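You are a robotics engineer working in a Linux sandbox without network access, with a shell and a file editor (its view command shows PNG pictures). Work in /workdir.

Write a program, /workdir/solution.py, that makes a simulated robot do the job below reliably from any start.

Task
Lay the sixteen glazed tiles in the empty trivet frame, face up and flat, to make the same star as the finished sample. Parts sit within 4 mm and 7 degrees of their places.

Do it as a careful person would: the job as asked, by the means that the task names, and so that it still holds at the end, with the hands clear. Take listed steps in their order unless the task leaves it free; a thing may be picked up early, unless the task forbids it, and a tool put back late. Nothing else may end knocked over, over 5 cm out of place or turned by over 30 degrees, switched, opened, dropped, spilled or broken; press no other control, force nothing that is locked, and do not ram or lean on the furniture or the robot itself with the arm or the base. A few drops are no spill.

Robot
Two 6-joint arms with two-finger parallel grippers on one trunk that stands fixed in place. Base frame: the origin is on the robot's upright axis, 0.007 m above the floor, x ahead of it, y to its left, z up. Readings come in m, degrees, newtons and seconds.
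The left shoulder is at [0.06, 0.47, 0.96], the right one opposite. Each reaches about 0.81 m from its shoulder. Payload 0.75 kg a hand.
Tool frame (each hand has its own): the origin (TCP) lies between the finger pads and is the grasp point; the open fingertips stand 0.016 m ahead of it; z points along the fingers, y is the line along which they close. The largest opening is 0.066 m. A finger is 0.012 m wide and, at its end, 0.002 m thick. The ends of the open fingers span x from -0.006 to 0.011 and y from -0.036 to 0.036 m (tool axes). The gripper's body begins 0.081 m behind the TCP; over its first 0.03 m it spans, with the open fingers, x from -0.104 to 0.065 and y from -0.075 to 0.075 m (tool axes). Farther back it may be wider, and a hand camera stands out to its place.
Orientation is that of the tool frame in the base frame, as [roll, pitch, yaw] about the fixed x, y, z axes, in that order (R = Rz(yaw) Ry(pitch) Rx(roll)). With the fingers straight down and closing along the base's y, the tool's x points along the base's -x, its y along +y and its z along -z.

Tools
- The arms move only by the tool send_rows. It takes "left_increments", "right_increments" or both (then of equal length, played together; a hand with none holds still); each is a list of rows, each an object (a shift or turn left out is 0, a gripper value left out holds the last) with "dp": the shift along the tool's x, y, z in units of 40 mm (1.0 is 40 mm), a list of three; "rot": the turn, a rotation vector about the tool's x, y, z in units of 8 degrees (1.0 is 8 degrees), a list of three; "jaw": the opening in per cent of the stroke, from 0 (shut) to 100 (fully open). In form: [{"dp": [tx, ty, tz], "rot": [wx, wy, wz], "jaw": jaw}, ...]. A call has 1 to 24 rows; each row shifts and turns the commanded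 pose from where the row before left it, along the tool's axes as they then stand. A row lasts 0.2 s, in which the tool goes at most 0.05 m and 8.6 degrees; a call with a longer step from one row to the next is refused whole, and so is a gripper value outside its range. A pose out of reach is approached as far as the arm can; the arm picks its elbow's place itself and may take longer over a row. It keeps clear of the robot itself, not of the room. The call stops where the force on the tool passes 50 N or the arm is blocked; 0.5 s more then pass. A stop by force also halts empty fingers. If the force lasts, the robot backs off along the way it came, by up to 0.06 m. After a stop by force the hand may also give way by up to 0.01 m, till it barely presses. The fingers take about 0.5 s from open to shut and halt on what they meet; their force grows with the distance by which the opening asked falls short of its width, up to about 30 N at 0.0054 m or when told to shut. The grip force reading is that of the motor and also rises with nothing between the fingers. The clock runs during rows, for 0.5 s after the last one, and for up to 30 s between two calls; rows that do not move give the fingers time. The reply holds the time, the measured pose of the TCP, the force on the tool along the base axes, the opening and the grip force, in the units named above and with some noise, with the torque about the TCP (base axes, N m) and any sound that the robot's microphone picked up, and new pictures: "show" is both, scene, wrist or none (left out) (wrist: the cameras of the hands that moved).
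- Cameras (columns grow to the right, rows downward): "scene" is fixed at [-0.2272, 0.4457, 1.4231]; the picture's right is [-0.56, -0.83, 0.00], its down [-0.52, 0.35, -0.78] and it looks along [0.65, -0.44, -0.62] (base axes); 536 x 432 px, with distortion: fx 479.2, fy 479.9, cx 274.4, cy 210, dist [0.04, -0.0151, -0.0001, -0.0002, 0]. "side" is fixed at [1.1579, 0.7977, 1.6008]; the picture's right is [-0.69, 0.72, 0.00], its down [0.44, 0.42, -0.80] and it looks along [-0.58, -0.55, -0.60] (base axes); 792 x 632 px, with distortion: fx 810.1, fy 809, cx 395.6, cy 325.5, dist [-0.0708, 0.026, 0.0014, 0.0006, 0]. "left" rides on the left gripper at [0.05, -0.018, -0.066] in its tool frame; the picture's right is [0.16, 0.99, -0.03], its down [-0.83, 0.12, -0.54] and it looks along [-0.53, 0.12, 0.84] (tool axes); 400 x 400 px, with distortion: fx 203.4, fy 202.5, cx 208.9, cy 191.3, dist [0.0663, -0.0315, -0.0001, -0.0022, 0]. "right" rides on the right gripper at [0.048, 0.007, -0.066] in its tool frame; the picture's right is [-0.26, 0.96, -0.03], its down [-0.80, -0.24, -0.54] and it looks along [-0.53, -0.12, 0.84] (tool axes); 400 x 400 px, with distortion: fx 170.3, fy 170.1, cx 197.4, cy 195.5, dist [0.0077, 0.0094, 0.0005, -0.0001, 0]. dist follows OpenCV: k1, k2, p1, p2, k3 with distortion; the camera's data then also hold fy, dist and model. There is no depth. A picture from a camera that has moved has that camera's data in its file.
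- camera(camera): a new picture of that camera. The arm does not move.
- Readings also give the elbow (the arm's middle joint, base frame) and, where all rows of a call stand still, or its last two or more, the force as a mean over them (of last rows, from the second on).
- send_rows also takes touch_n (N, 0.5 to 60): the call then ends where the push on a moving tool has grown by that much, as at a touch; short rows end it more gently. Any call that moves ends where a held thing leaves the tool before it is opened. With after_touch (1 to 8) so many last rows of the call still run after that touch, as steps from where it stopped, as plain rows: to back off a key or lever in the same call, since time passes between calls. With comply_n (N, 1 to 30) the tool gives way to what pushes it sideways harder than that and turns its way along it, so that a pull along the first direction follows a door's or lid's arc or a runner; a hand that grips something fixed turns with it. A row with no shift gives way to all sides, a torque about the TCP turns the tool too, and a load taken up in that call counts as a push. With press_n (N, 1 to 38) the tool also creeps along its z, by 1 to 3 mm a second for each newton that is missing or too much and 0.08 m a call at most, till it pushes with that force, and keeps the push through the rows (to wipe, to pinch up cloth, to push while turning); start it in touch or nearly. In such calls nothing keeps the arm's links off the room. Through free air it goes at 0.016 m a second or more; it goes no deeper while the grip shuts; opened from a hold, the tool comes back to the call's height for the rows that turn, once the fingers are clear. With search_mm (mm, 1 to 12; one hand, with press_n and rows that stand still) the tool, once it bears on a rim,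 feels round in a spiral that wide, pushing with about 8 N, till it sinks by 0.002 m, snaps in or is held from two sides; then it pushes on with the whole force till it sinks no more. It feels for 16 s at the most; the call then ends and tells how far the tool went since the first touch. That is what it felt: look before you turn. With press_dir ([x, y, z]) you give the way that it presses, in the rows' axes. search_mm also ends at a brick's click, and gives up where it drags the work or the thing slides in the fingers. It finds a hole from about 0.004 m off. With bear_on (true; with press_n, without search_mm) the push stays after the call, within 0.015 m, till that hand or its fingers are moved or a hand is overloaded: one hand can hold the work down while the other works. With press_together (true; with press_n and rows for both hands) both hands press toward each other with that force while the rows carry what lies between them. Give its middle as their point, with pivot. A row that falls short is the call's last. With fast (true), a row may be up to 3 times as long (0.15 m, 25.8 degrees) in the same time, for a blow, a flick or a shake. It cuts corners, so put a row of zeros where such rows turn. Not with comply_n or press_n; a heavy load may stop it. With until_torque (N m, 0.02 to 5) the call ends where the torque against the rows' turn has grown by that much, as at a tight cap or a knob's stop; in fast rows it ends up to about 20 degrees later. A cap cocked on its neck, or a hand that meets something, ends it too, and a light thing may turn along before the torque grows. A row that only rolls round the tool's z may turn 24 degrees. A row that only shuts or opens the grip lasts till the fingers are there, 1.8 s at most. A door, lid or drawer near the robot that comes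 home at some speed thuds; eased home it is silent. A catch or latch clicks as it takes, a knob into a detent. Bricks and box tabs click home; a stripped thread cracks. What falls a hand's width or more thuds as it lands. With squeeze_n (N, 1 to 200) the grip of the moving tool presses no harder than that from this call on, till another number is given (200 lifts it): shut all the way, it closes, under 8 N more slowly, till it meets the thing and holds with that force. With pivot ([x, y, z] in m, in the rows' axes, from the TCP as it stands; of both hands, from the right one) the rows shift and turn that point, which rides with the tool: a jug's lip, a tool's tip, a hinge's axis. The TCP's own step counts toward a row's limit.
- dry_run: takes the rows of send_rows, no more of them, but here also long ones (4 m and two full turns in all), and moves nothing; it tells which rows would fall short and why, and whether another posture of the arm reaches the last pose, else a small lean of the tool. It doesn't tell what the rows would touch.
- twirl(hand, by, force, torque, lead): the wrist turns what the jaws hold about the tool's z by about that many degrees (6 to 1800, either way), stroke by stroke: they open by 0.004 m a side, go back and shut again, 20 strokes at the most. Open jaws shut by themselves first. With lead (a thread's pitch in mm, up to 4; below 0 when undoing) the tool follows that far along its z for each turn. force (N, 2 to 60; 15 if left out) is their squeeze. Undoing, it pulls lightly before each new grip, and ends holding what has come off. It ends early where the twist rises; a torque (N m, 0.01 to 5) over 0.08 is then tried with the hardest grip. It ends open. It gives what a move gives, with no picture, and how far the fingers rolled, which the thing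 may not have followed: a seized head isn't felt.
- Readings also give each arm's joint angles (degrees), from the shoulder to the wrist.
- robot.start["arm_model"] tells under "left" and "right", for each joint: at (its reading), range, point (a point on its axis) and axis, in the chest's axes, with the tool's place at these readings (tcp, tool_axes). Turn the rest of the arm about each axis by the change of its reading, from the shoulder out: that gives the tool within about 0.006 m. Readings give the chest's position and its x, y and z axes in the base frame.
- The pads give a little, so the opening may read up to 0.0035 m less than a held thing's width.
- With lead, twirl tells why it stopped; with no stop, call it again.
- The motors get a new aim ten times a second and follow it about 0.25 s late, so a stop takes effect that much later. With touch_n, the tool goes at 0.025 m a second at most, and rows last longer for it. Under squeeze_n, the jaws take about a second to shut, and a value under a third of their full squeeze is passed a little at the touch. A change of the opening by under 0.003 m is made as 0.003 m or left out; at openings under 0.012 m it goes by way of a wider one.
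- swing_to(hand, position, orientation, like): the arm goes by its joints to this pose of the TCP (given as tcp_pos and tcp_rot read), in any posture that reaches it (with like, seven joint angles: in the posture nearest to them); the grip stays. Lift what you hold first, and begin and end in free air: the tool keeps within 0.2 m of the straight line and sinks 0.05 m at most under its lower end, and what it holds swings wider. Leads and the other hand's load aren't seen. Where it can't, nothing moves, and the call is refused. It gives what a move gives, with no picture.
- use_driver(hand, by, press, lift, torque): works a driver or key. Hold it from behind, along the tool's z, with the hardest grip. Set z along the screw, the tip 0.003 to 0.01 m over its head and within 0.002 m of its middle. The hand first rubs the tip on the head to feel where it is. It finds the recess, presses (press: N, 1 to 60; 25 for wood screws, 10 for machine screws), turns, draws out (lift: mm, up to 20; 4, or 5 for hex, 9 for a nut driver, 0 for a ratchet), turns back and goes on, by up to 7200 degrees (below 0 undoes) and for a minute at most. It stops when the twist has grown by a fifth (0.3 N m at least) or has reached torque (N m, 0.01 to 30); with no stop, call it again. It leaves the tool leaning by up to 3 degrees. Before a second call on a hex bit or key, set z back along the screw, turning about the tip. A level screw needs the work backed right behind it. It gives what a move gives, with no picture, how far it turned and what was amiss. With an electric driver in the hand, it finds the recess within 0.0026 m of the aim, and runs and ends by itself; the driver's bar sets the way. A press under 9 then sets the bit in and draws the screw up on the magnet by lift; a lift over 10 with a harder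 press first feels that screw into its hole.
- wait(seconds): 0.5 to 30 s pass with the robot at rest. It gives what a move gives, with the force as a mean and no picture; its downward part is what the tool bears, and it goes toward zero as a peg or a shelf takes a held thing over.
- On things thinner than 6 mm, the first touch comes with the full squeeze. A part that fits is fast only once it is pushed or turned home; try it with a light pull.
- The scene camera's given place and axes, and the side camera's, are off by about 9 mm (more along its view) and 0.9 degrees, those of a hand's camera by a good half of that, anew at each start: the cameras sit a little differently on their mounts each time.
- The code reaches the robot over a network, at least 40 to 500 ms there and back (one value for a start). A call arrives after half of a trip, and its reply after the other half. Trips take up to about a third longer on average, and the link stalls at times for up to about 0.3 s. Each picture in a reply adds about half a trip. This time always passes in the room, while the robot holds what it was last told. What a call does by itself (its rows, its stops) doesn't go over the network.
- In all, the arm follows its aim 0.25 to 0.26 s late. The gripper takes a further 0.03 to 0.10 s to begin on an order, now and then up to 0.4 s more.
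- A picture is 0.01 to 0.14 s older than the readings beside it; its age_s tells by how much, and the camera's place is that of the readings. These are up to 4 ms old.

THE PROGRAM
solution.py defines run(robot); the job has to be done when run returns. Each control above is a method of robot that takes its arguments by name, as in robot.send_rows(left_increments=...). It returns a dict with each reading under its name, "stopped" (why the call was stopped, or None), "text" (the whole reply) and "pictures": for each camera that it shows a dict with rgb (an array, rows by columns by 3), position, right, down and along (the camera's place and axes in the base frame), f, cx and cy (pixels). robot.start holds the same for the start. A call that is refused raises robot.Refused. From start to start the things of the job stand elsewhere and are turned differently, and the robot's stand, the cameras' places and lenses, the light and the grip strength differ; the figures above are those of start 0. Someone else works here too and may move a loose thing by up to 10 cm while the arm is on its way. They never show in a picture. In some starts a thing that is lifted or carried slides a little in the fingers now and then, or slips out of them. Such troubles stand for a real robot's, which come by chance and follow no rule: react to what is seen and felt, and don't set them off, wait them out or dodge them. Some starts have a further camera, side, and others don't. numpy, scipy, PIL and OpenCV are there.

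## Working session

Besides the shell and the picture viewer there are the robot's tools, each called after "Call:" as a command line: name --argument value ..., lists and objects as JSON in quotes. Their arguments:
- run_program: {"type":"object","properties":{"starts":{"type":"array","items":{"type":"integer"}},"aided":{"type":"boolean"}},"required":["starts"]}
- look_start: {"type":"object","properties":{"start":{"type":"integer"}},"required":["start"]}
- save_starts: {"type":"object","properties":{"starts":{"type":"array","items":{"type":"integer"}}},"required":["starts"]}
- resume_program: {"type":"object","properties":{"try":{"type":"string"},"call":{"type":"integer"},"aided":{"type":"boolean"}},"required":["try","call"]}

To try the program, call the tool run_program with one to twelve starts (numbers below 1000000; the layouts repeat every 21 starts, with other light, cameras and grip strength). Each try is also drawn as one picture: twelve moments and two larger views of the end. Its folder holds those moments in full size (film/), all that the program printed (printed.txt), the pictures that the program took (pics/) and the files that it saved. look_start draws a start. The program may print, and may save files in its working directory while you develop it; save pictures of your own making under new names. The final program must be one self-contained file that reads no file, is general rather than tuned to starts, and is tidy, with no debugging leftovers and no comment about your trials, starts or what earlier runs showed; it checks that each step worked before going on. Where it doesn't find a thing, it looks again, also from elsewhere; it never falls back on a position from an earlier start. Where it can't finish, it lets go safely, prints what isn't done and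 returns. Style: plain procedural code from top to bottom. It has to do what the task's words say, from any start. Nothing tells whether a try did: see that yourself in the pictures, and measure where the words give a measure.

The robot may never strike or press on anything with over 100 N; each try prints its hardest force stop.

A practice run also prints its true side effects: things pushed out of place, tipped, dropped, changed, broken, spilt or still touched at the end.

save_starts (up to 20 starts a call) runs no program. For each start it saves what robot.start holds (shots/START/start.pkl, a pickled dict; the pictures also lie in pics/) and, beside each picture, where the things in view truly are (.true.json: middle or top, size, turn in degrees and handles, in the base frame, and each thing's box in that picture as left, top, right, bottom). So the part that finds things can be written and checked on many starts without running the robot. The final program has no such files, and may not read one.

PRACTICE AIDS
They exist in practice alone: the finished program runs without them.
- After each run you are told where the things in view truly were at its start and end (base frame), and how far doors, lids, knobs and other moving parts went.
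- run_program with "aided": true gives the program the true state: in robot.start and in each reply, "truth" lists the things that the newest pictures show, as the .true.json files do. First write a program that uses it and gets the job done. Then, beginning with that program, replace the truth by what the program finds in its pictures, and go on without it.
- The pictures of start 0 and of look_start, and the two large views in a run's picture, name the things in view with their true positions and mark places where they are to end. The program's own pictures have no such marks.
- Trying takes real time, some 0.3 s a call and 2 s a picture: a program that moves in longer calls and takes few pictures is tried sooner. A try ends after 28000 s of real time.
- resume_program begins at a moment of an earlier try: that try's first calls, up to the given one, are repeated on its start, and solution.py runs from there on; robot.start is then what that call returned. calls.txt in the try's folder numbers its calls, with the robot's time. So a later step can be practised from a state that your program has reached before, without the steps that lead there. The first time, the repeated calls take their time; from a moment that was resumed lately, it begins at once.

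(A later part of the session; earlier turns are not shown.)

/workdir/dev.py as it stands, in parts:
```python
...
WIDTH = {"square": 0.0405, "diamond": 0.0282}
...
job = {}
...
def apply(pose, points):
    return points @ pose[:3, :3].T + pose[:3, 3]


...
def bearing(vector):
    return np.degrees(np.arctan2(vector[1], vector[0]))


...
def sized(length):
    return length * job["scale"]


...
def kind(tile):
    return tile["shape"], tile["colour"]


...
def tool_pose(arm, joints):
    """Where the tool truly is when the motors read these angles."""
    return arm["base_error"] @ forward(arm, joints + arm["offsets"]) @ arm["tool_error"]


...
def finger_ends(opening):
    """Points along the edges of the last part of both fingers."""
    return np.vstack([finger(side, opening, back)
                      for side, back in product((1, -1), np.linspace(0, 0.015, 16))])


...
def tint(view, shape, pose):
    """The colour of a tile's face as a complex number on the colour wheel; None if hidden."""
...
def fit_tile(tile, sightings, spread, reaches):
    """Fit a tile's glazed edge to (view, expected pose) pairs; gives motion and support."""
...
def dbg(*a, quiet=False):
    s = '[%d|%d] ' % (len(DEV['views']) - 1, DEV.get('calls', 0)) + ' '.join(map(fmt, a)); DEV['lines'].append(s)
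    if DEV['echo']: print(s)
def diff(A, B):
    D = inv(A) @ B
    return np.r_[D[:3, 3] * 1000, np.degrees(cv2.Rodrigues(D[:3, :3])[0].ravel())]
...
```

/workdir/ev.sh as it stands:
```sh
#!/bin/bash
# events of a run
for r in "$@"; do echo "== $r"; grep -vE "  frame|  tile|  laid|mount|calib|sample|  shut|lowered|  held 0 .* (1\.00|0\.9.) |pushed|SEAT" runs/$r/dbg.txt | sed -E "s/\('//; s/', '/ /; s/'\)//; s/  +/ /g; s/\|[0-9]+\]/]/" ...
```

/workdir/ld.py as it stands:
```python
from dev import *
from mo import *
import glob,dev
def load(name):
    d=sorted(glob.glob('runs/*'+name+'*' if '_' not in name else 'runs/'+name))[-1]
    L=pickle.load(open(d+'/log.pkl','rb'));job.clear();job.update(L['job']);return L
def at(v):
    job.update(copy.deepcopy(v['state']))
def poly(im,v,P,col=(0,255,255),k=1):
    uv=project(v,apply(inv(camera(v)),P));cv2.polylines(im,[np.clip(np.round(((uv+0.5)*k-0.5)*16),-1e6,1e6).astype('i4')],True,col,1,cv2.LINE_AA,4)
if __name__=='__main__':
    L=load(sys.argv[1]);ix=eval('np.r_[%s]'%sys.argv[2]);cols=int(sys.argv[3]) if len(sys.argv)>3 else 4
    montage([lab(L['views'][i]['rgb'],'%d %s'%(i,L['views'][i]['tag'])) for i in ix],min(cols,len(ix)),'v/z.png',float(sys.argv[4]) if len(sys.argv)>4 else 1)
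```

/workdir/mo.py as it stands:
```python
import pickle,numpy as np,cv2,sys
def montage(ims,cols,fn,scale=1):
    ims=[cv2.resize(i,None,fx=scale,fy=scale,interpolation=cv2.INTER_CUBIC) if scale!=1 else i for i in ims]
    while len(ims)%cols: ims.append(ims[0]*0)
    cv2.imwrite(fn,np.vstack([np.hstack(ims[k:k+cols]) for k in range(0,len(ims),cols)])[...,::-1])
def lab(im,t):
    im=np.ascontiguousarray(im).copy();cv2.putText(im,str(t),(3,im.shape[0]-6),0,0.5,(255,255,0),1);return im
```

Call:
run_program --starts '[0,1,2,3,6,8,9,10]'

```text
start 0: the program ran to its end; ended at 1219 s after 1204 calls; force stops 0; side effects: none; picture: runs/022_start0/film.png
truly, at the start (base frame, m): empty trivet frame middle [0.482, 0.092, 0.752], turned -60.0 degrees; green square tile middle [0.466, -0.146, 0.75], turned -53.0 degrees; red square tile middle [0.357, 0.239, 0.75], turned -15.0 degrees; green square tile middle [0.407, 0.366, 0.75], turned -129.0 degrees; yellow square tile middle [0.533, -0.065, 0.75], turned 134.0 degrees; green square tile middle [0.609, -0.058, 0.75], turned 145.0 degrees; red square tile middle [0.502, 0.377, 0.75], turned -64.0 degrees; green square tile middle [0.399, -0.181, 0.75], turned 45.0 degrees; yellow square tile middle [0.606, 0.372, 0.75], turned -39.0 degrees; blue diamond tile middle [0.428, 0.263, 0.75], turned -94.0 degrees; white diamond tile middle [0.543, -0.136, 0.75], turned -129.0 degrees; blue diamond tile middle [0.605, -0.146, 0.75], turned 77.0 degrees; white diamond tile middle [0.445, -0.081, 0.75], turned 142.0 degrees; blue diamond tile middle [0.34, 0.359, 0.75], turned 86.0 degrees; white diamond tile middle [0.577, 0.298, 0.75], turned -19.0 degrees; blue diamond tile middle [0.539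, 0.257, 0.75], turned 170.0 degrees
truly, at the end (base frame, m): empty trivet frame middle [0.482, 0.092, 0.752], turned -60.0 degrees; green square tile middle [0.525, 0.149, 0.757], turned 53.0 degrees; red square tile middle [0.413, 0.083, 0.757], turned 98.0 degrees; green square tile middle [0.427, 0.135, 0.757], turned 53.0 degrees; yellow square tile middle [0.49, 0.022, 0.757], turned 98.0 degrees; green square tile middle [0.538, 0.05, 0.757], turned 53.0 degrees; red square tile middle [0.552, 0.101, 0.757], turned -170.0 degrees; green square tile middle [0.439, 0.036, 0.757], turned 143.0 degrees; yellow square tile middle [0.472, 0.162, 0.757], turned 8.0 degrees; blue diamond tile middle [0.514, 0.111, 0.757], turned -150.0 degrees; white diamond tile middle [0.472, 0.055, 0.757], turned -105.0 degrees; blue diamond tile middle [0.45, 0.074, 0.757], turned -149.0 degrees; white diamond tile middle [0.518, 0.083, 0.757], turned 166.0 degrees; blue diamond tile middle [0.501, 0.06, 0.757], turned -59.0 degrees; white diamond tile middle [0.445, 0.102, 0.757], turned -15.0 degrees; blue diamond tile middle [0.463, 0.124, 0.757], turned 119.0 degrees
All sixteen tiles are laid.
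real 1280 s, cpu 39 s, 124 views

start 1: the program ran to its end; ended at 1489 s after 1169 calls; force stops 0; side effects: none; picture: runs/022_start1/film.png
truly, at the start (base frame, m): empty trivet frame middle [0.469, 0.09, 0.755], turned -52.0 degrees; green square tile middle [0.536, -0.074, 0.753], turned -146.0 degrees; red square tile middle [0.374, 0.242, 0.753], turned 9.0 degrees; green square tile middle [0.542, 0.367, 0.753], turned -51.0 degrees; yellow square tile middle [0.611, 0.343, 0.753], turned 180.0 degrees; green square tile middle [0.608, -0.096, 0.753], turned 24.0 degrees; red square tile middle [0.466, 0.334, 0.753], turned 35.0 degrees; green square tile middle [0.379, -0.164, 0.753], turned -6.0 degrees; yellow square tile middle [0.471, -0.168, 0.753], turned -3.0 degrees; blue diamond tile middle [0.456, 0.265, 0.753], turned -147.0 degrees; white diamond tile middle [0.642, 0.255, 0.753], turned -88.0 degrees; blue diamond tile middle [0.553, 0.281, 0.753], turned -100.0 degrees; white diamond tile middle [0.466, -0.1, 0.753], turned 136.0 degrees; blue diamond tile middle [0.53, -0.159, 0.753], turned 90.0 degrees; white diamond tile middle [0.4, 0.353, 0.753], turned -146.0 degrees; blue diamond tile middle [0.636, -0.169, 0.753], turned 62.0 degrees
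truly, at the end (base frame, m): empty trivet frame middle [0.469, 0.09, 0.755], turned -52.0 degrees; green square tile middle [0.534, 0.052, 0.761], turned -120.0 degrees; red square tile middle [0.543, 0.109, 0.761], turned -164.0 degrees; green square tile middle [0.507, 0.156, 0.761], turned -29.0 degrees; yellow square tile middle [0.449, 0.163, 0.761], turned 106.0 degrees; green square tile middle [0.43, 0.023, 0.761], turned 60.0 degrees; red square tile middle [0.395, 0.069, 0.761], turned 105.0 degrees; green square tile middle [0.403, 0.125, 0.761], turned 60.0 degrees; yellow square tile middle [0.489, 0.016, 0.761], turned -75.0 degrees; blue diamond tile middle [0.494, 0.057, 0.761], turned -52.0 degrees; white diamond tile middle [0.474, 0.131, 0.761], turned -97.0 degrees; blue diamond tile middle [0.443, 0.122, 0.761], turned -52.0 degrees; white diamond tile middle [0.427, 0.093, 0.761], turned 173.0 degrees; blue diamond tile middle [0.435, 0.064, 0.761], turned 38.0 degrees; white diamond tile middle [0.509, 0.084, 0.761], turned 173.0 degrees; blue diamond tile middle [0.501, 0.115, 0.761], turned 38.0 degrees
All sixteen tiles are laid.
real 1474 s, cpu 37 s, 122 views

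start 2: the program ran to its end; ended at 1440 s after 1377 calls; force stops 0; side effects: none; picture: runs/022_start2/film.png
truly, at the start (base frame, m): empty trivet frame middle [0.511, -0.013, 0.757], turned -71.0 degrees; green square tile middle [0.6, -0.164, 0.754], turned -156.0 degrees; red square tile middle [0.668, 0.301, 0.754], turned 173.0 degrees; green square tile middle [0.421, 0.192, 0.754], turned -53.0 degrees; yellow square tile middle [0.485, 0.256, 0.754], turned -38.0 degrees; green square tile middle [0.416, -0.284, 0.754], turned -89.0 degrees; red square tile middle [0.485, -0.254, 0.754], turned -30.0 degrees; green square tile middle [0.584, 0.28, 0.754], turned 133.0 degrees; yellow square tile middle [0.662, -0.2, 0.754], turned 45.0 degrees; blue diamond tile middle [0.506, 0.172, 0.754], turned 72.0 degrees; white diamond tile middle [0.571, -0.254, 0.754], turned -120.0 degrees; blue diamond tile middle [0.681, 0.17, 0.754], turned -102.0 degrees; white diamond tile middle [0.649, -0.268, 0.754], turned 117.0 degrees; blue diamond tile middle [0.519, -0.187, 0.754], turned -170.0 degrees; white diamond tile middle [0.402, 0.288, 0.754], turned -135.0 degrees; blue diamond tile middle [0.4, -0.177, 0.754], turned 13.0 degrees
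truly, at the end (base frame, m): empty trivet frame middle [0.511, -0.013, 0.757], turned -71.0 degrees; green square tile middle [0.56, -0.069, 0.763], turned -139.0 degrees; red square tile middle [0.586, -0.017, 0.763], turned 177.0 degrees; green square tile middle [0.566, 0.037, 0.763], turned -138.0 degrees; yellow square tile middle [0.515, 0.062, 0.763], turned -3.0 degrees; green square tile middle [0.455, -0.062, 0.763], turned 131.0 degrees; red square tile middle [0.436, -0.009, 0.763], turned 87.0 degrees; green square tile middle [0.46, 0.043, 0.763], turned 132.0 degrees; yellow square tile middle [0.505, -0.087, 0.763], turned -4.0 degrees; blue diamond tile middle [0.548, 0.001, 0.763], turned 19.0 degrees; white diamond tile middle [0.493, -0.049, 0.763], turned -116.0 degrees; blue diamond tile middle [0.497, 0.027, 0.763], turned -71.0 degrees; white diamond tile middle [0.546, -0.031, 0.763], turned 154.0 degrees; blue diamond tile middle [0.473, -0.025, 0.763], turned -161.0 degrees; white diamond tile middle [0.474, 0.005, 0.763], turned 154.0 degrees; blue diamond tile middle [0.523, -0.052, 0.763], turned -71.0 degrees
All sixteen tiles are laid.
real 1422 s, cpu 43 s, 131 views

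start 3: the program ran to its end; ended at 981 s after 980 calls; force stops 0; side effects: none; picture: runs/022_start3/film.png
truly, at the start (base frame, m): empty trivet frame middle [0.455, -0.057, 0.754], turned -68.0 degrees; green square tile middle [0.644, 0.2, 0.752], turned -149.0 degrees; red square tile middle [0.507, -0.26, 0.752], turned 56.0 degrees; green square tile middle [0.568, 0.217, 0.752], turned 179.0 degrees; yellow square tile middle [0.486, 0.203, 0.752], turned -55.0 degrees; green square tile middle [0.58, -0.242, 0.752], turned -89.0 degrees; red square tile middle [0.37, 0.126, 0.752], turned -138.0 degrees; green square tile middle [0.311, -0.297, 0.752], turned 33.0 degrees; yellow square tile middle [0.387, -0.314, 0.752], turned 148.0 degrees; blue diamond tile middle [0.46, 0.1, 0.752], turned -175.0 degrees; white diamond tile middle [0.488, -0.343, 0.752], turned 70.0 degrees; blue diamond tile middle [0.342, -0.236, 0.752], turned 141.0 degrees; white diamond tile middle [0.562, 0.09, 0.752], turned 1.0 degrees; blue diamond tile middle [0.572, -0.325, 0.752], turned -155.0 degrees; white diamond tile middle [0.398, 0.248, 0.752], turned -44.0 degrees; blue diamond tile middle [0.429, -0.216, 0.752], turned -165.0 degrees
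truly, at the end (base frame, m): empty trivet frame middle [0.455, -0.057, 0.754], turned -68.0 degrees; green square tile middle [0.405, -0.008, 0.76], turned -135.0 degrees; red square tile middle [0.524, -0.056, 0.76], turned 1.0 degrees; green square tile middle [0.503, -0.008, 0.76], turned 134.0 degrees; yellow square tile middle [0.455, 0.012, 0.76], turned 180.0 degrees; green square tile middle [0.404, -0.106, 0.76], turned -45.0 degrees; red square tile middle [0.385, -0.056, 0.76], turned 89.0 degrees; green square tile middle [0.503, -0.106, 0.76], turned -46.0 degrees; yellow square tile middle [0.453, -0.126, 0.76], turned -91.0 degrees; blue diamond tile middle [0.439, -0.022, 0.76], turned 113.0 degrees; white diamond tile middle [0.439, -0.092, 0.76], turned 67.0 degrees; blue diamond tile middle [0.468, -0.092, 0.76], turned 112.0 degrees; white diamond tile middle [0.42, -0.043, 0.76], turned -22.0 degrees; blue diamond tile middle [0.489, -0.042, 0.76], turned -158.0 degrees; white diamond tile middle [0.488, -0.072, 0.76], turned 158.0 degrees; blue diamond tile middle [0.42, -0.071, 0.76], turned -158.0 degrees
All sixteen tiles are laid.
real 1016 s, cpu 35 s, 117 views

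start 6: the program ran to its end; ended at 1171 s after 1032 calls; force stops 0; side effects: none; picture: runs/022_start6/film.png
truly, at the start (base frame, m): empty trivet frame middle [0.5, -0.029, 0.767], turned -78.0 degrees; green square tile middle [0.449, 0.172, 0.765], turned 25.0 degrees; red square tile middle [0.464, -0.3, 0.765], turned 105.0 degrees; green square tile middle [0.598, 0.214, 0.765], turned 38.0 degrees; yellow square tile middle [0.566, -0.192, 0.765], turned -61.0 degrees; green square tile middle [0.649, -0.223, 0.765], turned -121.0 degrees; red square tile middle [0.541, 0.241, 0.765], turned 128.0 degrees; green square tile middle [0.376, -0.288, 0.765], turned -152.0 degrees; yellow square tile middle [0.693, 0.203, 0.765], turned -39.0 degrees; blue diamond tile middle [0.497, -0.197, 0.765], turned 94.0 degrees; white diamond tile middle [0.683, 0.104, 0.765], turned 151.0 degrees; blue diamond tile middle [0.423, -0.169, 0.765], turned -68.0 degrees; white diamond tile middle [0.524, 0.166, 0.765], turned -73.0 degrees; blue diamond tile middle [0.609, -0.311, 0.765], turned -152.0 degrees; white diamond tile middle [0.478, 0.236, 0.765], turned 140.0 degrees; blue diamond tile middle [0.525, -0.285, 0.765], turned 126.0 degrees
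truly, at the end (base frame, m): empty trivet frame middle [0.5, -0.029, 0.767], turned -78.0 degrees; green square tile middle [0.459, 0.03, 0.773], turned -55.0 degrees; red square tile middle [0.571, -0.042, 0.773], turned 170.0 degrees; green square tile middle [0.559, 0.012, 0.773], turned 35.0 degrees; yellow square tile middle [0.487, -0.099, 0.773], turned -10.0 degrees; green square tile middle [0.441, -0.07, 0.773], turned -146.0 degrees; red square tile middle [0.43, -0.016, 0.773], turned 169.0 degrees; green square tile middle [0.54, -0.088, 0.773], turned 124.0 degrees; yellow square tile middle [0.513, 0.041, 0.773], turned 170.0 degrees; blue diamond tile middle [0.509, -0.067, 0.773], turned 102.0 degrees; white diamond tile middle [0.478, -0.062, 0.773], turned 57.0 degrees; blue diamond tile middle [0.537, -0.021, 0.773], turned 11.0 degrees; white diamond tile middle [0.533, -0.05, 0.773], turned -33.0 degrees; blue diamond tile middle [0.462, -0.037, 0.773], turned -167.0 degrees; white diamond tile middle [0.467, -0.008, 0.773], turned 147.0 degrees; blue diamond tile middle [0.492, 0.009, 0.773], turned 102.0 degrees
All sixteen tiles are laid.
real 1228 s, cpu 34 s, 120 views

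start 8: the program ran to its end; ended at 1196 s after 1123 calls; force stops 0; side effects: none; picture: runs/022_start8/film.png
truly, at the start (base frame, m): empty trivet frame middle [0.502, 0.09, 0.754], turned -53.0 degrees; green square tile middle [0.461, -0.168, 0.752], turned -115.0 degrees; red square tile middle [0.609, 0.36, 0.752], turned -133.0 degrees; green square tile middle [0.542, 0.327, 0.752], turned -159.0 degrees; yellow square tile middle [0.364, 0.249, 0.752], turned -62.0 degrees; green square tile middle [0.53, -0.081, 0.752], turned 55.0 degrees; red square tile middle [0.644, -0.076, 0.752], turned -155.0 degrees; green square tile middle [0.384, -0.189, 0.752], turned 94.0 degrees; yellow square tile middle [0.462, 0.335, 0.752], turned 145.0 degrees; blue diamond tile middle [0.448, 0.261, 0.752], turned 44.0 degrees; white diamond tile middle [0.539, 0.269, 0.752], turned 130.0 degrees; blue diamond tile middle [0.37, -0.089, 0.752], turned -63.0 degrees; white diamond tile middle [0.457, -0.097, 0.752], turned 100.0 degrees; blue diamond tile middle [0.567, -0.178, 0.752], turned 118.0 degrees; white diamond tile middle [0.378, 0.346, 0.752], turned 91.0 degrees; blue diamond tile middle [0.64, -0.197, 0.752], turned -60.0 degrees
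truly, at the end (base frame, m): empty trivet frame middle [0.502, 0.09, 0.754], turned -53.0 degrees; green square tile middle [0.562, 0.055, 0.76], turned 149.0 degrees; red square tile middle [0.568, 0.107, 0.76], turned -166.0 degrees; green square tile middle [0.442, 0.125, 0.76], turned 149.0 degrees; yellow square tile middle [0.518, 0.023, 0.76], turned -166.0 degrees; green square tile middle [0.537, 0.149, 0.76], turned 150.0 degrees; red square tile middle [0.435, 0.074, 0.76], turned -166.0 degrees; green square tile middle [0.467, 0.031, 0.76], turned 149.0 degrees; yellow square tile middle [0.485, 0.157, 0.76], turned -166.0 degrees; blue diamond tile middle [0.48, 0.12, 0.76], turned 127.0 degrees; white diamond tile middle [0.464, 0.096, 0.76], turned -9.0 degrees; blue diamond tile middle [0.523, 0.06, 0.76], turned -54.0 degrees; white diamond tile middle [0.496, 0.054, 0.76], turned 82.0 degrees; blue diamond tile middle [0.531, 0.112, 0.76], turned 36.0 degrees; white diamond tile middle [0.538, 0.085, 0.76], turned -9.0 degrees; blue diamond tile middle [0.472, 0.068, 0.76], turned 36.0 degrees
All sixteen tiles are laid.
real 1247 s, cpu 37 s, 124 views

start 9: the program ran to its end; ended at 932 s after 954 calls; force stops 0; side effects: none; picture: runs/022_start9/film.png
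truly, at the start (base frame, m): empty trivet frame middle [0.47, -0.037, 0.761], turned -86.0 degrees; green square tile middle [0.597, -0.223, 0.759], turned 64.0 degrees; red square tile middle [0.33, -0.291, 0.759], turned 138.0 degrees; green square tile middle [0.542, 0.223, 0.759], turned -149.0 degrees; yellow square tile middle [0.532, -0.194, 0.759], turned -144.0 degrees; green square tile middle [0.422, -0.302, 0.759], turned -35.0 degrees; red square tile middle [0.707, 0.194, 0.759], turned 180.0 degrees; green square tile middle [0.439, 0.173, 0.759], turned 79.0 degrees; yellow square tile middle [0.625, 0.199, 0.759], turned -161.0 degrees; blue diamond tile middle [0.579, 0.119, 0.759], turned 47.0 degrees; white diamond tile middle [0.649, 0.107, 0.759], turned -78.0 degrees; blue diamond tile middle [0.501, -0.314, 0.759], turned 141.0 degrees; white diamond tile middle [0.458, -0.203, 0.759], turned 11.0 degrees; blue diamond tile middle [0.558, -0.308, 0.759], turned 153.0 degrees; white diamond tile middle [0.492, 0.141, 0.759], turned -102.0 degrees; blue diamond tile middle [0.461, 0.224, 0.759], turned 152.0 degrees
truly, at the end (base frame, m): empty trivet frame middle [0.47, -0.037, 0.761], turned -86.0 degrees; green square tile middle [0.407, -0.068, 0.767], turned 26.0 degrees; red square tile middle [0.404, -0.015, 0.767], turned 71.0 degrees; green square tile middle [0.439, 0.026, 0.767], turned -153.0 degrees; yellow square tile middle [0.446, -0.103, 0.767], turned -109.0 degrees; green square tile middle [0.5, -0.099, 0.767], turned -154.0 degrees; red square tile middle [0.535, -0.059, 0.767], turned 161.0 degrees; green square tile middle [0.533, -0.007, 0.767], turned 26.0 degrees; yellow square tile middle [0.491, 0.028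, 0.767], turned 161.0 degrees; blue diamond tile middle [0.432, -0.04, 0.767], turned 3.0 degrees; white diamond tile middle [0.495, -0.009, 0.767], turned -131.0 degrees; blue diamond tile middle [0.471, -0.075, 0.767], turned 93.0 degrees; white diamond tile middle [0.498, -0.061, 0.767], turned 138.0 degrees; blue diamond tile middle [0.507, -0.034, 0.767], turned -177.0 degrees; white diamond tile middle [0.441, -0.012, 0.767], turned -42.0 degrees; blue diamond tile middle [0.466, 0.002, 0.767], turned -86.0 degrees
All sixteen tiles are laid.
real 985 s, cpu 40 s, 122 views

start 10: the program ran to its end; ended at 968 s after 971 calls; force stops 0; side effects: none; picture: runs/022_start10/film.png
truly, at the start (base frame, m): empty trivet frame middle [0.498, -0.009, 0.749], turned -84.0 degrees; green square tile middle [0.512, 0.231, 0.747], turned 45.0 degrees; red square tile middle [0.459, -0.296, 0.747], turned -136.0 degrees; green square tile middle [0.438, 0.145, 0.747], turned 71.0 degrees; yellow square tile middle [0.369, -0.295, 0.747], turned -26.0 degrees; green square tile middle [0.63, -0.203, 0.747], turned 145.0 degrees; red square tile middle [0.563, -0.219, 0.747], turned -156.0 degrees; green square tile middle [0.705, 0.226, 0.747], turned -130.0 degrees; yellow square tile middle [0.625, 0.235, 0.747], turned -60.0 degrees; blue diamond tile middle [0.502, 0.17, 0.747], turned -148.0 degrees; white diamond tile middle [0.556, -0.289, 0.747], turned 120.0 degrees; blue diamond tile middle [0.386, -0.178, 0.747], turned 41.0 degrees; white diamond tile middle [0.501, -0.18, 0.747], turned 142.0 degrees; blue diamond tile middle [0.645, -0.323, 0.747], turned 140.0 degrees; white diamond tile middle [0.429, 0.267, 0.747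], turned -114.0 degrees; blue diamond tile middle [0.592, 0.141, 0.747], turned 115.0 degrees
truly, at the end (base frame, m): empty trivet frame middle [0.498, -0.009, 0.749], turned -84.0 degrees; green square tile middle [0.464, 0.052, 0.755], turned 29.0 degrees; red square tile middle [0.431, 0.011, 0.755], turned -16.0 degrees; green square tile middle [0.437, -0.042, 0.755], turned 28.0 degrees; yellow square tile middle [0.479, -0.075, 0.755], turned 74.0 degrees; green square tile middle [0.531, -0.069, 0.755], turned 119.0 degrees; red square tile middle [0.564, -0.027, 0.755], turned -106.0 degrees; green square tile middle [0.559, 0.025, 0.755], turned -151.0 degrees; yellow square tile middle [0.517, 0.059, 0.755], turned -16.0 degrees; blue diamond tile middle [0.46, -0.013, 0.755], turned -174.0 degrees; white diamond tile middle [0.473, -0.039, 0.755], turned -129.0 degrees; blue diamond tile middle [0.502, -0.047, 0.755], turned -84.0 degrees; white diamond tile middle [0.521, 0.02, 0.755], turned -129.0 degrees; blue diamond tile middle [0.535, -0.004, 0.755], turned -174.0 degrees; white diamond tile middle [0.528, -0.031, 0.755], turned -39.0 degrees; blue diamond tile middle [0.493, 0.029, 0.755], turned 97.0 degrees
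All sixteen tiles are laid.
real 1010 s, cpu 32 s, 114 views
```

```bash
cd /workdir; cat > ev2.sh <<'EOF'
#!/bin/bash
for r in "$@"; do ./ev.sh $r | grep -vE "^\[[0-9]+\] (MOVE.*slot [0-9]|in |PUSH|held 0 .*\] 0\.[89]|found 16|set down -(8|9|10))" ; echo "   moves $(grep -c MOVE runs/$r/dbg.txt) pushes $(grep PUSH runs/$r/dbg.txt | sed -E "s/.*\) ([0-9]+) .*/\1/" | tr '\n' ' ')"; done
EOF
chmod +x ev2.sh; ./ev2.sh $(cd runs; ls -d 022*); cat runs/022_start0/printed.txt; ls runs/022_start0/film | head -20
```

```text
== 022_start0
[29] MOVE right square green slot None cost 1.00 tilt 24.00
[32] MOVE right square green slot None cost 1.84 tilt 34.00
[90] MOVE right diamond blue slot None cost 0.97 tilt 30.00
[123] worst 1 0.27
   moves 19 pushes 15 15 1 1 14 9 4 
== 022_start1
[69] not there 0.16
[69] TRACK diamond blue [0.46 0.26 0.76]
[72] stray 50 [ 1. 0.44 39.3 26.79 14.4 ] [ 1. 0.7 39.31 26.79 14.47]
[121] worst 7 0.35
   moves 17 pushes 15 15 15 7 9 1 5 5 5 5 
== 022_start10
[64] DRAG left diamond white 2.34 tilt 34.00 [-15.32 12.86 0. ]
[66] MOVE left diamond white slot None cost 6.01 tilt 38.00
[97] held 0 [-0.58 -0.15 -0.07 1.37 -2.36 0.25] 0.79 -0.09 0.49
[113] worst 2 0.34
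   moves 17 pushes 14 
== 022_start2
[73] DRAG left diamond blue 1.40 tilt 34.00 [-56.38 20.52 0. ]
[130] worst 4 0.38
   moves 16 pushes 13 1 11 11 13 7 13 13 11 7 11 11 11 11 11 11 11 11 11 
== 022_start3
[37] not there 0.50
[37] TRACK square yellow [0.49 0.2 0.76]
[40] stray 60 [ 1. 0.27 48.6 20.62 12.38] [ 1. 0.41 48.6 20.62 12.42]
[75] DRAG left diamond white 1.19 tilt 30.00 [-18.79 6.84 0. ]
[116] worst 4 0.31
   moves 17 pushes 15 1 12 
== 022_start6
[34] MOVE left square yellow slot None cost 1.43 tilt 34.00
[77] DRAG left diamond white 2.76 tilt 42.00 [-18.79 6.84 0. ]
[79] MOVE left diamond white slot None cost 2.00 tilt 18.00
[82] MOVE left diamond white slot None cost 2.00 tilt 38.00
[84] set down -7.63 [-0.18 0.12]
[119] worst 10 0.31
   moves 19 pushes 
== 022_start8
[24] MOVE right square green slot None cost 1.13 tilt 30.00
[27] MOVE right square green slot None cost 1.88 tilt 38.00
[56] DRAG right square red 1.70 tilt 34.00 [-18.79 -6.84 0. ]
[73] MOVE right diamond blue slot None cost 0.99 tilt 24.00
[91] DRAG right diamond blue 0.94 tilt 24.00 [-15.32 -12.86 0. ]
[93] MOVE right diamond blue slot None cost 4.77 tilt 34.00
[123] worst 15 0.21
   moves 20 pushes 15 
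== 022_start9
[25] found 17 Counter()
[35] DRAG left square yellow 1.79 tilt 24.00 [15.32 12.86 0. ]
[37] TRACK square yellow [0.64 0.21 0.77]
[40] stray 65 [ 1. 0.59 63.81 20.58 12.65] [ 1. 0.6 63.81 20.58 12.59]
[62] not there 1.00
[62] TRACK square yellow [ 0.53 -0.19 0.77]
[65] stray 57 [ 1. 2.45 53.07 -19.21 13.09] [ 1. 2.48 53.07 -19.21 13.08]
[70] TRACK square yellow [ 0.45 -0.1 0.78]
[73] stray 55 [ 1. 0.23 44.61 -10. 21.18] [ 1. 0.25 44.61 -10. 21.19]
[121] worst 4 0.47
   moves 17 pushes 3 
All sixteen tiles are laid.
real 1280 s, cpu 39 s, 124 views
00_0s.png
01_47s.png
02_84s.png
03_136s.png
04_212s.png
05_294s.png
06_447s.png
07_580s.png
08_714s.png
09_880s.png
10_1027s.png
11_1219s.png
```

```bash
cd /workdir && grep -E "SEAT 11|laid|pushed|PUSH" runs/022_start2/dbg.txt | tail -52 | grep -A3 "SEAT 11" | sed -E 's/laid.* (9:[^ ]*).*(11:[^ ]*).*/laid \1 \2/' | cut -c1-150 | head -40; cat > t50.py <<'EOF'
from ld import *
ims=[]
for r,ix in (('022_start3',[37]),('022_start9',[37,62,70]),('022_start2',[100,101,105,106])):
    L=load(r)
    ims+=[lab(L['views'][i]['rgb'],'%s %d %s'%(r[4:],i,L['views'][i]['tag'])) for i in ix]
montage(ims,4,'v/z.png',1)
L=load('022_start9')
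for t in L['views'][26]['state']['loose']: print(kind(t),t['pose'][:2,3],len(t['tints']),np.round(np.mean(t['tints']),2),t['support'])
EOF
python3 t50.py
```

```text
[87|876] SEAT 11 [1.21 0.97] 0.40 0.40
[87|876] PUSH right ('square', 'yellow') 11 0.37 tilt 18.00 [1.11 1.11 0.   0.   0.   0.57]
[87|899]   pushed [-0.93  0.13  2.13  0.08 -0.48  0.17] 0
[88|906]   laid 9:0.1,-0.1,-0.3 11:-1.4,-0.2,-0.7
[88|906] SEAT 11 [1.39 0.9 ] 0.31 0.50
[88|906] PUSH right ('square', 'yellow') 11 0.38 tilt 18.00 [1.16 1.16 0.   0.   0.   0.  ]
[88|921]   pushed [ 0.53 -0.25  0.28  0.15 -0.78  0.06] 0
[89|927]   laid 9:0.1,0.0,-0.3 11:-1.4,-0.2,-0.1
--
[94|969] SEAT 11 [1.71 1.29] 0.37 0.37
[94|969] PUSH right ('square', 'yellow') 11 0.38 tilt 12.00 [1.39 1.39 0.   0.   0.   0.9 ]
[94|991]   pushed [-0.28 -0.18  1.31  0.02 -0.1   0.03] 0
[95|998]   laid 9:0.1,-0.0,0.0 11:-1.4,-0.2,-0.4
--
[105|1085] SEAT 11 [1.6  1.26] 0.39 0.39
[105|1085] PUSH right ('square', 'yellow') 11 0.38 tilt 12.00 [1.35 1.35 0.   0.   0.   0.74]
[105|1108]   pushed [ 0.13 -0.01  0.02  0.26 -0.48 -0.08] 0
[106|1115]   laid 9:0.2,-0.0,-0.2 11:-0.8,-1.0,-0.4
[106|1115] SEAT 11 [1.41 1.09] 0.39 0.39
[106|1115] PUSH right ('square', 'yellow') 11 0.37 tilt 12.00 [1.22 1.22 0.   0.   0.   0.72]
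[106|1131]   pushed [ 0.63  0.41 -0.46  0.01 -0.48 -0.32] 0
[107|1138]   laid 9:0.1,-0.1,-0.1 11:-0.8,-1.0,-0.5
[107|1138] SEAT 11 [1.51 1.11] 0.36 0.50
[107|1138] PUSH right ('square', 'yellow') 11 0.38 tilt 18.00 [1.28 1.28 0.   0.   0.   0.  ]
[107|1154]   pushed [-0.42 -0.12  0.86 -0.02  0.12 -0.17] 0
[108|1161]   laid 9:0.1,-0.0,-0.6 11:-0.9,-1.1,-0.3
--
[113|1202] SEAT 11 [1.61 1.15] 0.35 0.50
[113|1202] PUSH right ('square', 'yellow') 11 0.38 tilt 18.00 [1.33 1.33 0.   0.   0.   0.  ]
[113|1224]   pushed [ 0.57 -0.01  0.8   0.26 -0.78  0.3 ] 0
[114|1230]   laid 9:0.1,0.0,-0.2 11:-0.9,-1.1,-0.4
[114|1230] SEAT 11 [1.54 1.21] 0.39 0.39
[114|1230] PUSH right ('square', 'yellow') 11 0.38 tilt 12.00 [1.31 1.31 0.   0.   0.   0.72]
[114|1245]   pushed [ 0.21 -0.1   0.96  0.25 -0.58  0.02] 0
[115|1251]   laid 9:0.2,-0.1,-0.4 11:-0.8,-1.0,-0.5
[115|1251] SEAT 11 [1.45 1.04] 0.35 0.50
[115|1251] PUSH right ('square', 'yellow') 11 0.38 tilt 18.00 [1.23 1.23 0.   0.   0.   0.  ]
[115|1267]   pushed [ 1.58 -0.08 -1.61  0.4  -0.46 -0.12] 0
[116|1274]   laid 9:0.1,0.0,-0.2 11:-0.9,-1.1,-0.3
('square', 'red') [0.7 0.2] 2 (0.97+0.15j) 1.0
('square', 'yellow') [0.62 0.2 ] 7 (0.76+0.58j) 1.0
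('diamond', 'white') [0.65 0.11] 5 (0.02-0.02j) 1.0
('square', 'green') [0.54 0.23] 8 (-0.72+0.27j) 1.0
('diamond', 'blue') [0.46 0.23] 9 (-0.43-0.69j) 1.0
('diamond', 'blue') [0.58 0.12] 8 (-0.41-0.65j) 1.0
('square', 'green') [0.44 0.17] 8 (-0.7+0.25j) 1.0
('diamond', 'white') [0.49 0.14] 12 (0.04-0j) 0.9125
('square', 'yellow') [ 0.69 -0.13] 1 (0.81+0.54j) 0.8461538461538461
('square', 'yellow') [ 0.53 -0.19] 12 (0.47+0.47j) 1.0
('square', 'green') [ 0.42 -0.3 ] 7 (-0.62+0.15j) 1.0
('square', 'green') [ 0.6  -0.22] 8 (-0.62+0.23j) 1.0
('diamond', 'blue') [ 0.56 -0.31] 6 (-0.36-0.51j) 1.0
('square', 'red') [ 0.33 -0.29] 5 (0.77+0.1j) 1.0
('diamond', 'white') [ 0.46 -0.2 ] 12 (0.05+0.03j) 1.0
('diamond', 'white') [ 0.36 -0.21] 9 (0.05+0.03j) 0.9375
('diamond', 'blue') [ 0.5  -0.31] 6 (-0.35-0.49j) 1.0
```

View /workdir/v/z.png

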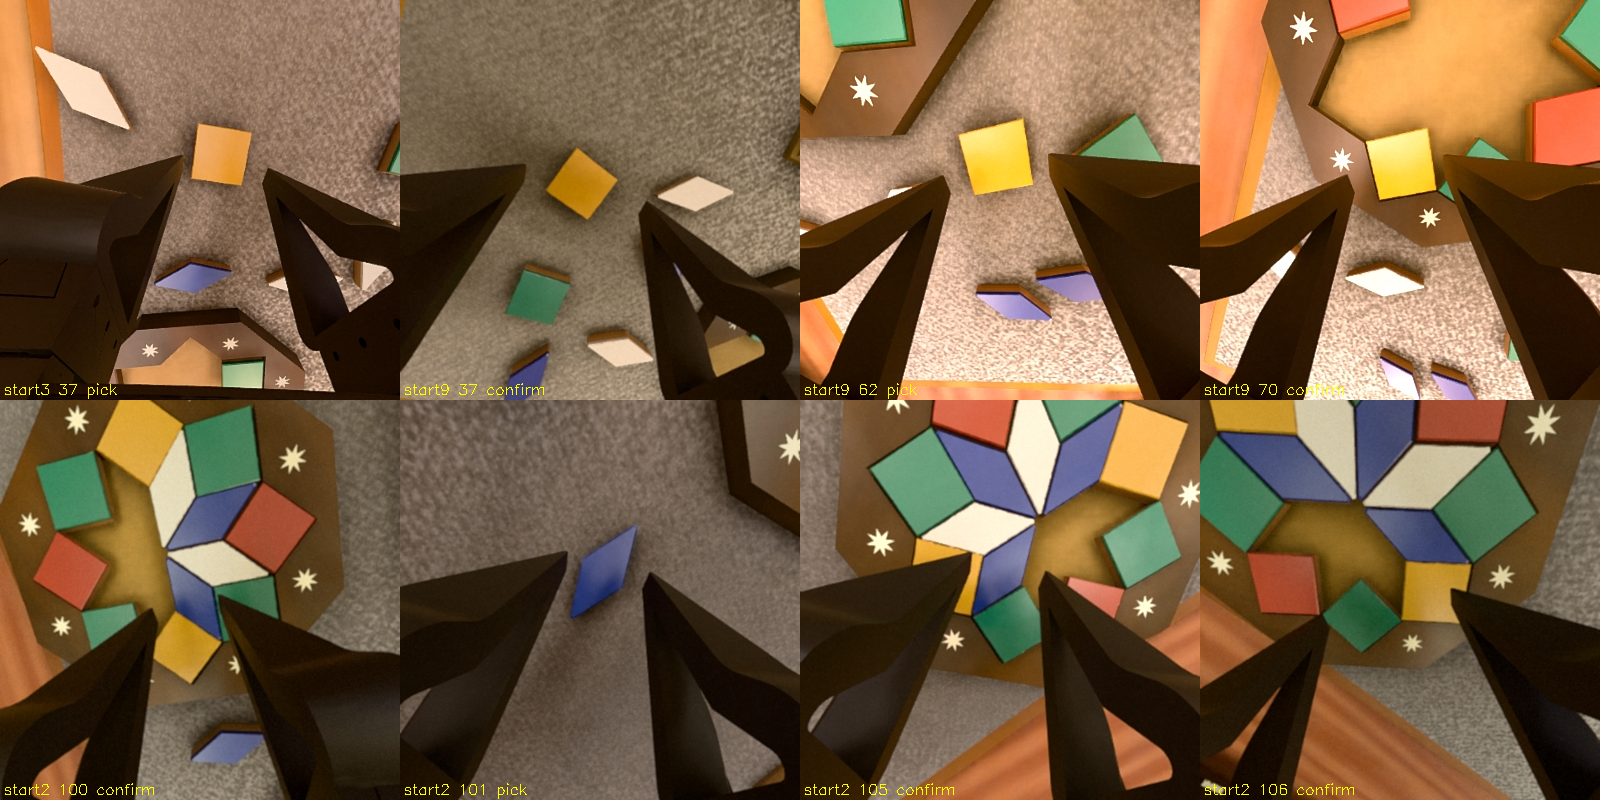

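```bash
cd /workdir && cat > t51.py <<'EOF'
from ld import *
import re
rows=[]
for d in sorted(glob.glob('runs/02[02]_*')):
    L=load(d[5:]);V=L['views'];lines=L['lines']
    for i,l in enumerate(lines):
        m=re.match(r"\[(\d+)\|\d+\] PUSH (\w+) \('(\w+)', '(\w+)'\) (\d+) \S+ tilt (\S+) \[(.*)\]",l)
        if not m: continue
        n=int(m[1]);slot=int(m[5]);sh=np.array(m[7].split(),float)[:3]
        a=V[n+1]['state'];b=V[n+2]['state'] if n+2<len(V) else None
        if b is None or slot not in b['laid'] or m[3]!='square': continue
        job['scale']=a['scale'];arm=V[n+1]['arm']
        P0=b['frame']@a['laid'][slot];P1=b['frame']@b['laid'][slot];way=P0[:3,:3]@sh/norm(sh)
        T=[t for t in L['trace'] if t['n']==n+1 and t['tag']=='creep']
        best=-9
        for t in T[-4:]:
            tool=tool_pose(arm,t['goal']-t['miss']);F=apply(tool,finger_ends(0));F=F[F[:,2]<P0[2,3]-0.0005]
            if len(F)==0: continue
            reach=((F-P1[:3,3])@way).max()+sized(WIDTH['square'])/2
            if reach>best: best=reach;dep=P0[2,3]-F[:,2].min()
        turn=(bearing(tool[:,2])-bearing(way)+180)%360-180
        print(d[9:],m[2][0],m[4][:3],slot,'turn %4.0f tilt %s depth %.1f moved %.1f overlap %.1f'%(turn,m[6][:2],dep*1000,(P1-P0)[:3,3]@way*1000,best*1000))
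EOF
python3 t51.py
```

```text
start11 r gre 15 turn   30 tilt 34 depth 7.5 moved 1.4 overlap -0.3
start11 l red 1 turn  -31 tilt 34 depth 6.1 moved -0.1 overlap 1.0
start12 l gre 1 turn  -46 tilt 34 depth 9.8 moved 1.2 overlap 0.1
start12 r red 15 turn   15 tilt 30 depth 6.5 moved 2.5 overlap 0.6
start12 r gre 13 turn  165 tilt 24 depth 8.0 moved 0.4 overlap 1.6
start12 r gre 13 turn   29 tilt 18 depth 8.4 moved 1.3 overlap 0.0
start12 r gre 13 turn  104 tilt 34 depth 8.2 moved -0.0 overlap 2.3
start12 r gre 13 turn  104 tilt 30 depth 6.8 moved 0.1 overlap 1.0
start12 r gre 13 turn  104 tilt 34 depth 4.2 moved -0.1 overlap -2.3
start12 r gre 13 turn  104 tilt 34 depth 3.8 moved 0.0 overlap -3.2
start12 r gre 13 turn  104 tilt 34 depth 5.3 moved -0.0 overlap -0.3
start12 r gre 13 turn  105 tilt 34 depth 5.3 moved 0.0 overlap -9000.0
start12 r gre 13 turn  104 tilt 30 depth 8.5 moved 0.6 overlap 2.9
start13 r gre 3 turn  -60 tilt 24 depth 7.6 moved 0.1 overlap 1.1
start13 r red 1 turn   60 tilt 24 depth 8.3 moved 0.4 overlap 1.0
start13 r red 1 turn    1 tilt 18 depth 7.8 moved 2.6 overlap -1.0
start13 r gre 3 turn  -76 tilt 24 depth 6.3 moved 0.3 overlap 0.2
start13 r yel 13 turn   90 tilt 12 depth 6.2 moved 0.4 overlap 0.7
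start13 r yel 13 turn   90 tilt 12 depth 7.7 moved 0.2 overlap 1.0
start5 r gre 3 turn   61 tilt 24 depth 7.7 moved 0.2 overlap 1.1
start5 r gre 3 turn   61 tilt 24 depth 8.8 moved 0.4 overlap 0.8
start5 r gre 15 turn   74 tilt 30 depth 6.8 moved 0.1 overlap 0.9
start5 r gre 15 turn   74 tilt 30 depth 6.3 moved 0.1 overlap -1.2
start5 r gre 15 turn   74 tilt 30 depth 7.3 moved -0.0 overlap 1.0
start5 r gre 15 turn   74 tilt 30 depth 4.7 moved -0.0 overlap -0.6
start5 r gre 15 turn   74 tilt 30 depth 5.2 moved -0.0 overlap -0.3
start5 r gre 15 turn   74 tilt 30 depth 8.1 moved 0.5 overlap 1.0
start0 l gre 15 turn  -60 tilt 18 depth 7.9 moved 1.6 overlap 1.5
start0 l gre 15 turn  -61 tilt 18 depth 6.2 moved 0.9 overlap 0.8
start0 l red 1 turn  -75 tilt 18 depth 8.0 moved 0.3 overlap 1.5
start0 l red 1 turn  -74 tilt 18 depth 7.1 moved 0.6 overlap 1.2
start0 l red 9 turn   73 tilt 18 depth 5.9 moved 0.7 overlap 0.9
start1 l gre 15 turn   46 tilt 18 depth 8.6 moved 1.9 overlap 1.1
start1 l gre 15 turn  -76 tilt 24 depth 6.1 moved 0.3 overlap 1.1
start1 l gre 15 turn  -76 tilt 18 depth 6.4 moved 0.7 overlap 1.0
start1 l gre 7 turn  -88 tilt 12 depth 6.7 moved 0.4 overlap 0.7
start1 l red 9 turn   -2 tilt 12 depth 7.4 moved 2.2 overlap -1.0
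start1 l red 1 turn  -49 tilt 18 depth 7.2 moved 2.0 overlap 1.0
start1 l yel 5 turn   87 tilt 12 depth 5.7 moved 0.2 overlap 0.3
start1 l yel 5 turn   87 tilt 12 depth 6.9 moved 0.2 overlap 1.1
start1 l yel 5 turn   87 tilt 12 depth 7.4 moved 0.1 overlap 1.6
start1 l yel 5 turn   87 tilt 12 depth 6.1 moved 0.1 overlap 0.7
start2 r gre 13 turn   91 tilt 30 depth 7.3 moved 0.1 overlap 1.7
start2 l gre 1 turn  -76 tilt 38 depth 6.4 moved 0.4 overlap 1.1
start2 r yel 11 turn   75 tilt 12 depth 7.6 moved 0.6 overlap 1.4
start2 r yel 11 turn   75 tilt 12 depth 7.5 moved 0.4 overlap 1.5
start2 r gre 13 turn   92 tilt 30 depth 6.5 moved 0.0 overlap 1.0
start2 r red 7 turn  -60 tilt 18 depth 7.9 moved 0.9 overlap 1.3
start2 r gre 13 turn   92 tilt 30 depth 6.7 moved 0.3 overlap 1.6
start2 r gre 13 turn   92 tilt 30 depth 7.9 moved 0.5 overlap 2.1
start2 r yel 11 turn  106 tilt 18 depth 7.5 moved -0.1 overlap 2.3
start2 r red 7 turn  -59 tilt 18 depth 6.2 moved 0.8 overlap 0.7
start2 r yel 11 turn  105 tilt 18 depth 8.4 moved -0.1 overlap 2.5
start2 r yel 11 turn  105 tilt 18 depth 6.2 moved 0.0 overlap 0.6
start2 r yel 11 turn  105 tilt 12 depth 7.3 moved 0.4 overlap 1.6
start2 r yel 11 turn  107 tilt 12 depth 6.0 moved 0.2 overlap 1.0
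start2 r yel 11 turn  106 tilt 12 depth 5.4 moved -0.1 overlap 1.4
start2 r yel 11 turn  105 tilt 18 depth 6.9 moved -0.1 overlap 2.2
start2 r yel 11 turn  106 tilt 18 depth 6.7 moved 0.0 overlap 0.7
start2 r yel 11 turn  107 tilt 12 depth 6.9 moved 0.1 overlap 2.4
start2 r yel 11 turn  106 tilt 18 depth 4.0 moved -0.1 overlap -0.5
start3 r red 15 turn  -16 tilt 18 depth 8.2 moved 2.0 overlap -0.6
start3 r gre 1 turn   61 tilt 24 depth 8.7 moved 0.6 overlap 1.2
start8 l gre 15 turn   62 tilt 24 depth 6.9 moved 1.2 overlap 0.6
start9 l yel 3 turn  -91 tilt 18 depth 7.8 moved 0.3 overlap 1.4
```

```bash
cd /workdir && cat > t52.py <<'EOF'
from ld import *
for r,i,p in (('022_start3',37,(.486,.203)),('022_start9',62,(.53,-.19))):
    L=load(r);v=L['views'][i];at(v)
    t=min(job['loose'],key=lambda t:norm(t['pose'][:2,3]-p))
    for reaches in ((5,3,1.5),(10,5,3,1.5),(16,8,3,1.5)):
        c,s=fit_tile(t,[(v,t['pose'])],(0.003,0.003,0.0005,.5,.5,4),reaches);x=tint(v,t['shape'],t['pose']@c);print(r,diff(np.eye(4),c),s,abs(x),np.degrees(np.angle(x)))
EOF
python3 t52.py; grep -h "  tile" runs/02[02]*/dbg.txt | sed -E 's/.*tile \[//; s/\]//' | python3 -c "
import sys,numpy as np
A=np.array([l.split() for l in sys.stdin],float);np.set_printoptions(precision=2,suppress=True)
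print(len(A),np.percentile(np.hypot(A[:,0],A[:,1]),[50,90,99,100]),np.percentile(abs(A[:,5]),[50,90,99,100]),np.percentile(A[:,6],[0,1,10,50]))"
```

```text
022_start3 [-0.92 -0.73  0.    0.04 -0.02  0.09] 0.5 0.9551839821391299 35.690090994923914
022_start3 [ 4.77  4.95  0.02  0.02 -0.01 -0.31] 1.0 0.9189092904160628 35.386621479153845
022_start3 [ 4.77  4.96  0.01  0.03 -0.01 -0.33] 1.0 0.9189092904160628 35.386621479153845
022_start9 [ 0.51 -0.61  0.03 -0.03  0.04  0.12] 1.0 0.987194658121592 58.201598107512446
022_start9 [ 0.51 -0.61  0.03 -0.02  0.04  0.11] 1.0 0.987194658121592 58.201598107512446
022_start9 [ 0.51 -0.61  0.03 -0.02  0.04  0.12] 1.0 0.987194658121592 58.201598107512446
211 [0.51 1.35 3.14 4.63] [0.18 0.61 1.07 1.39] [0.94 0.95 1.   1.  ]
```

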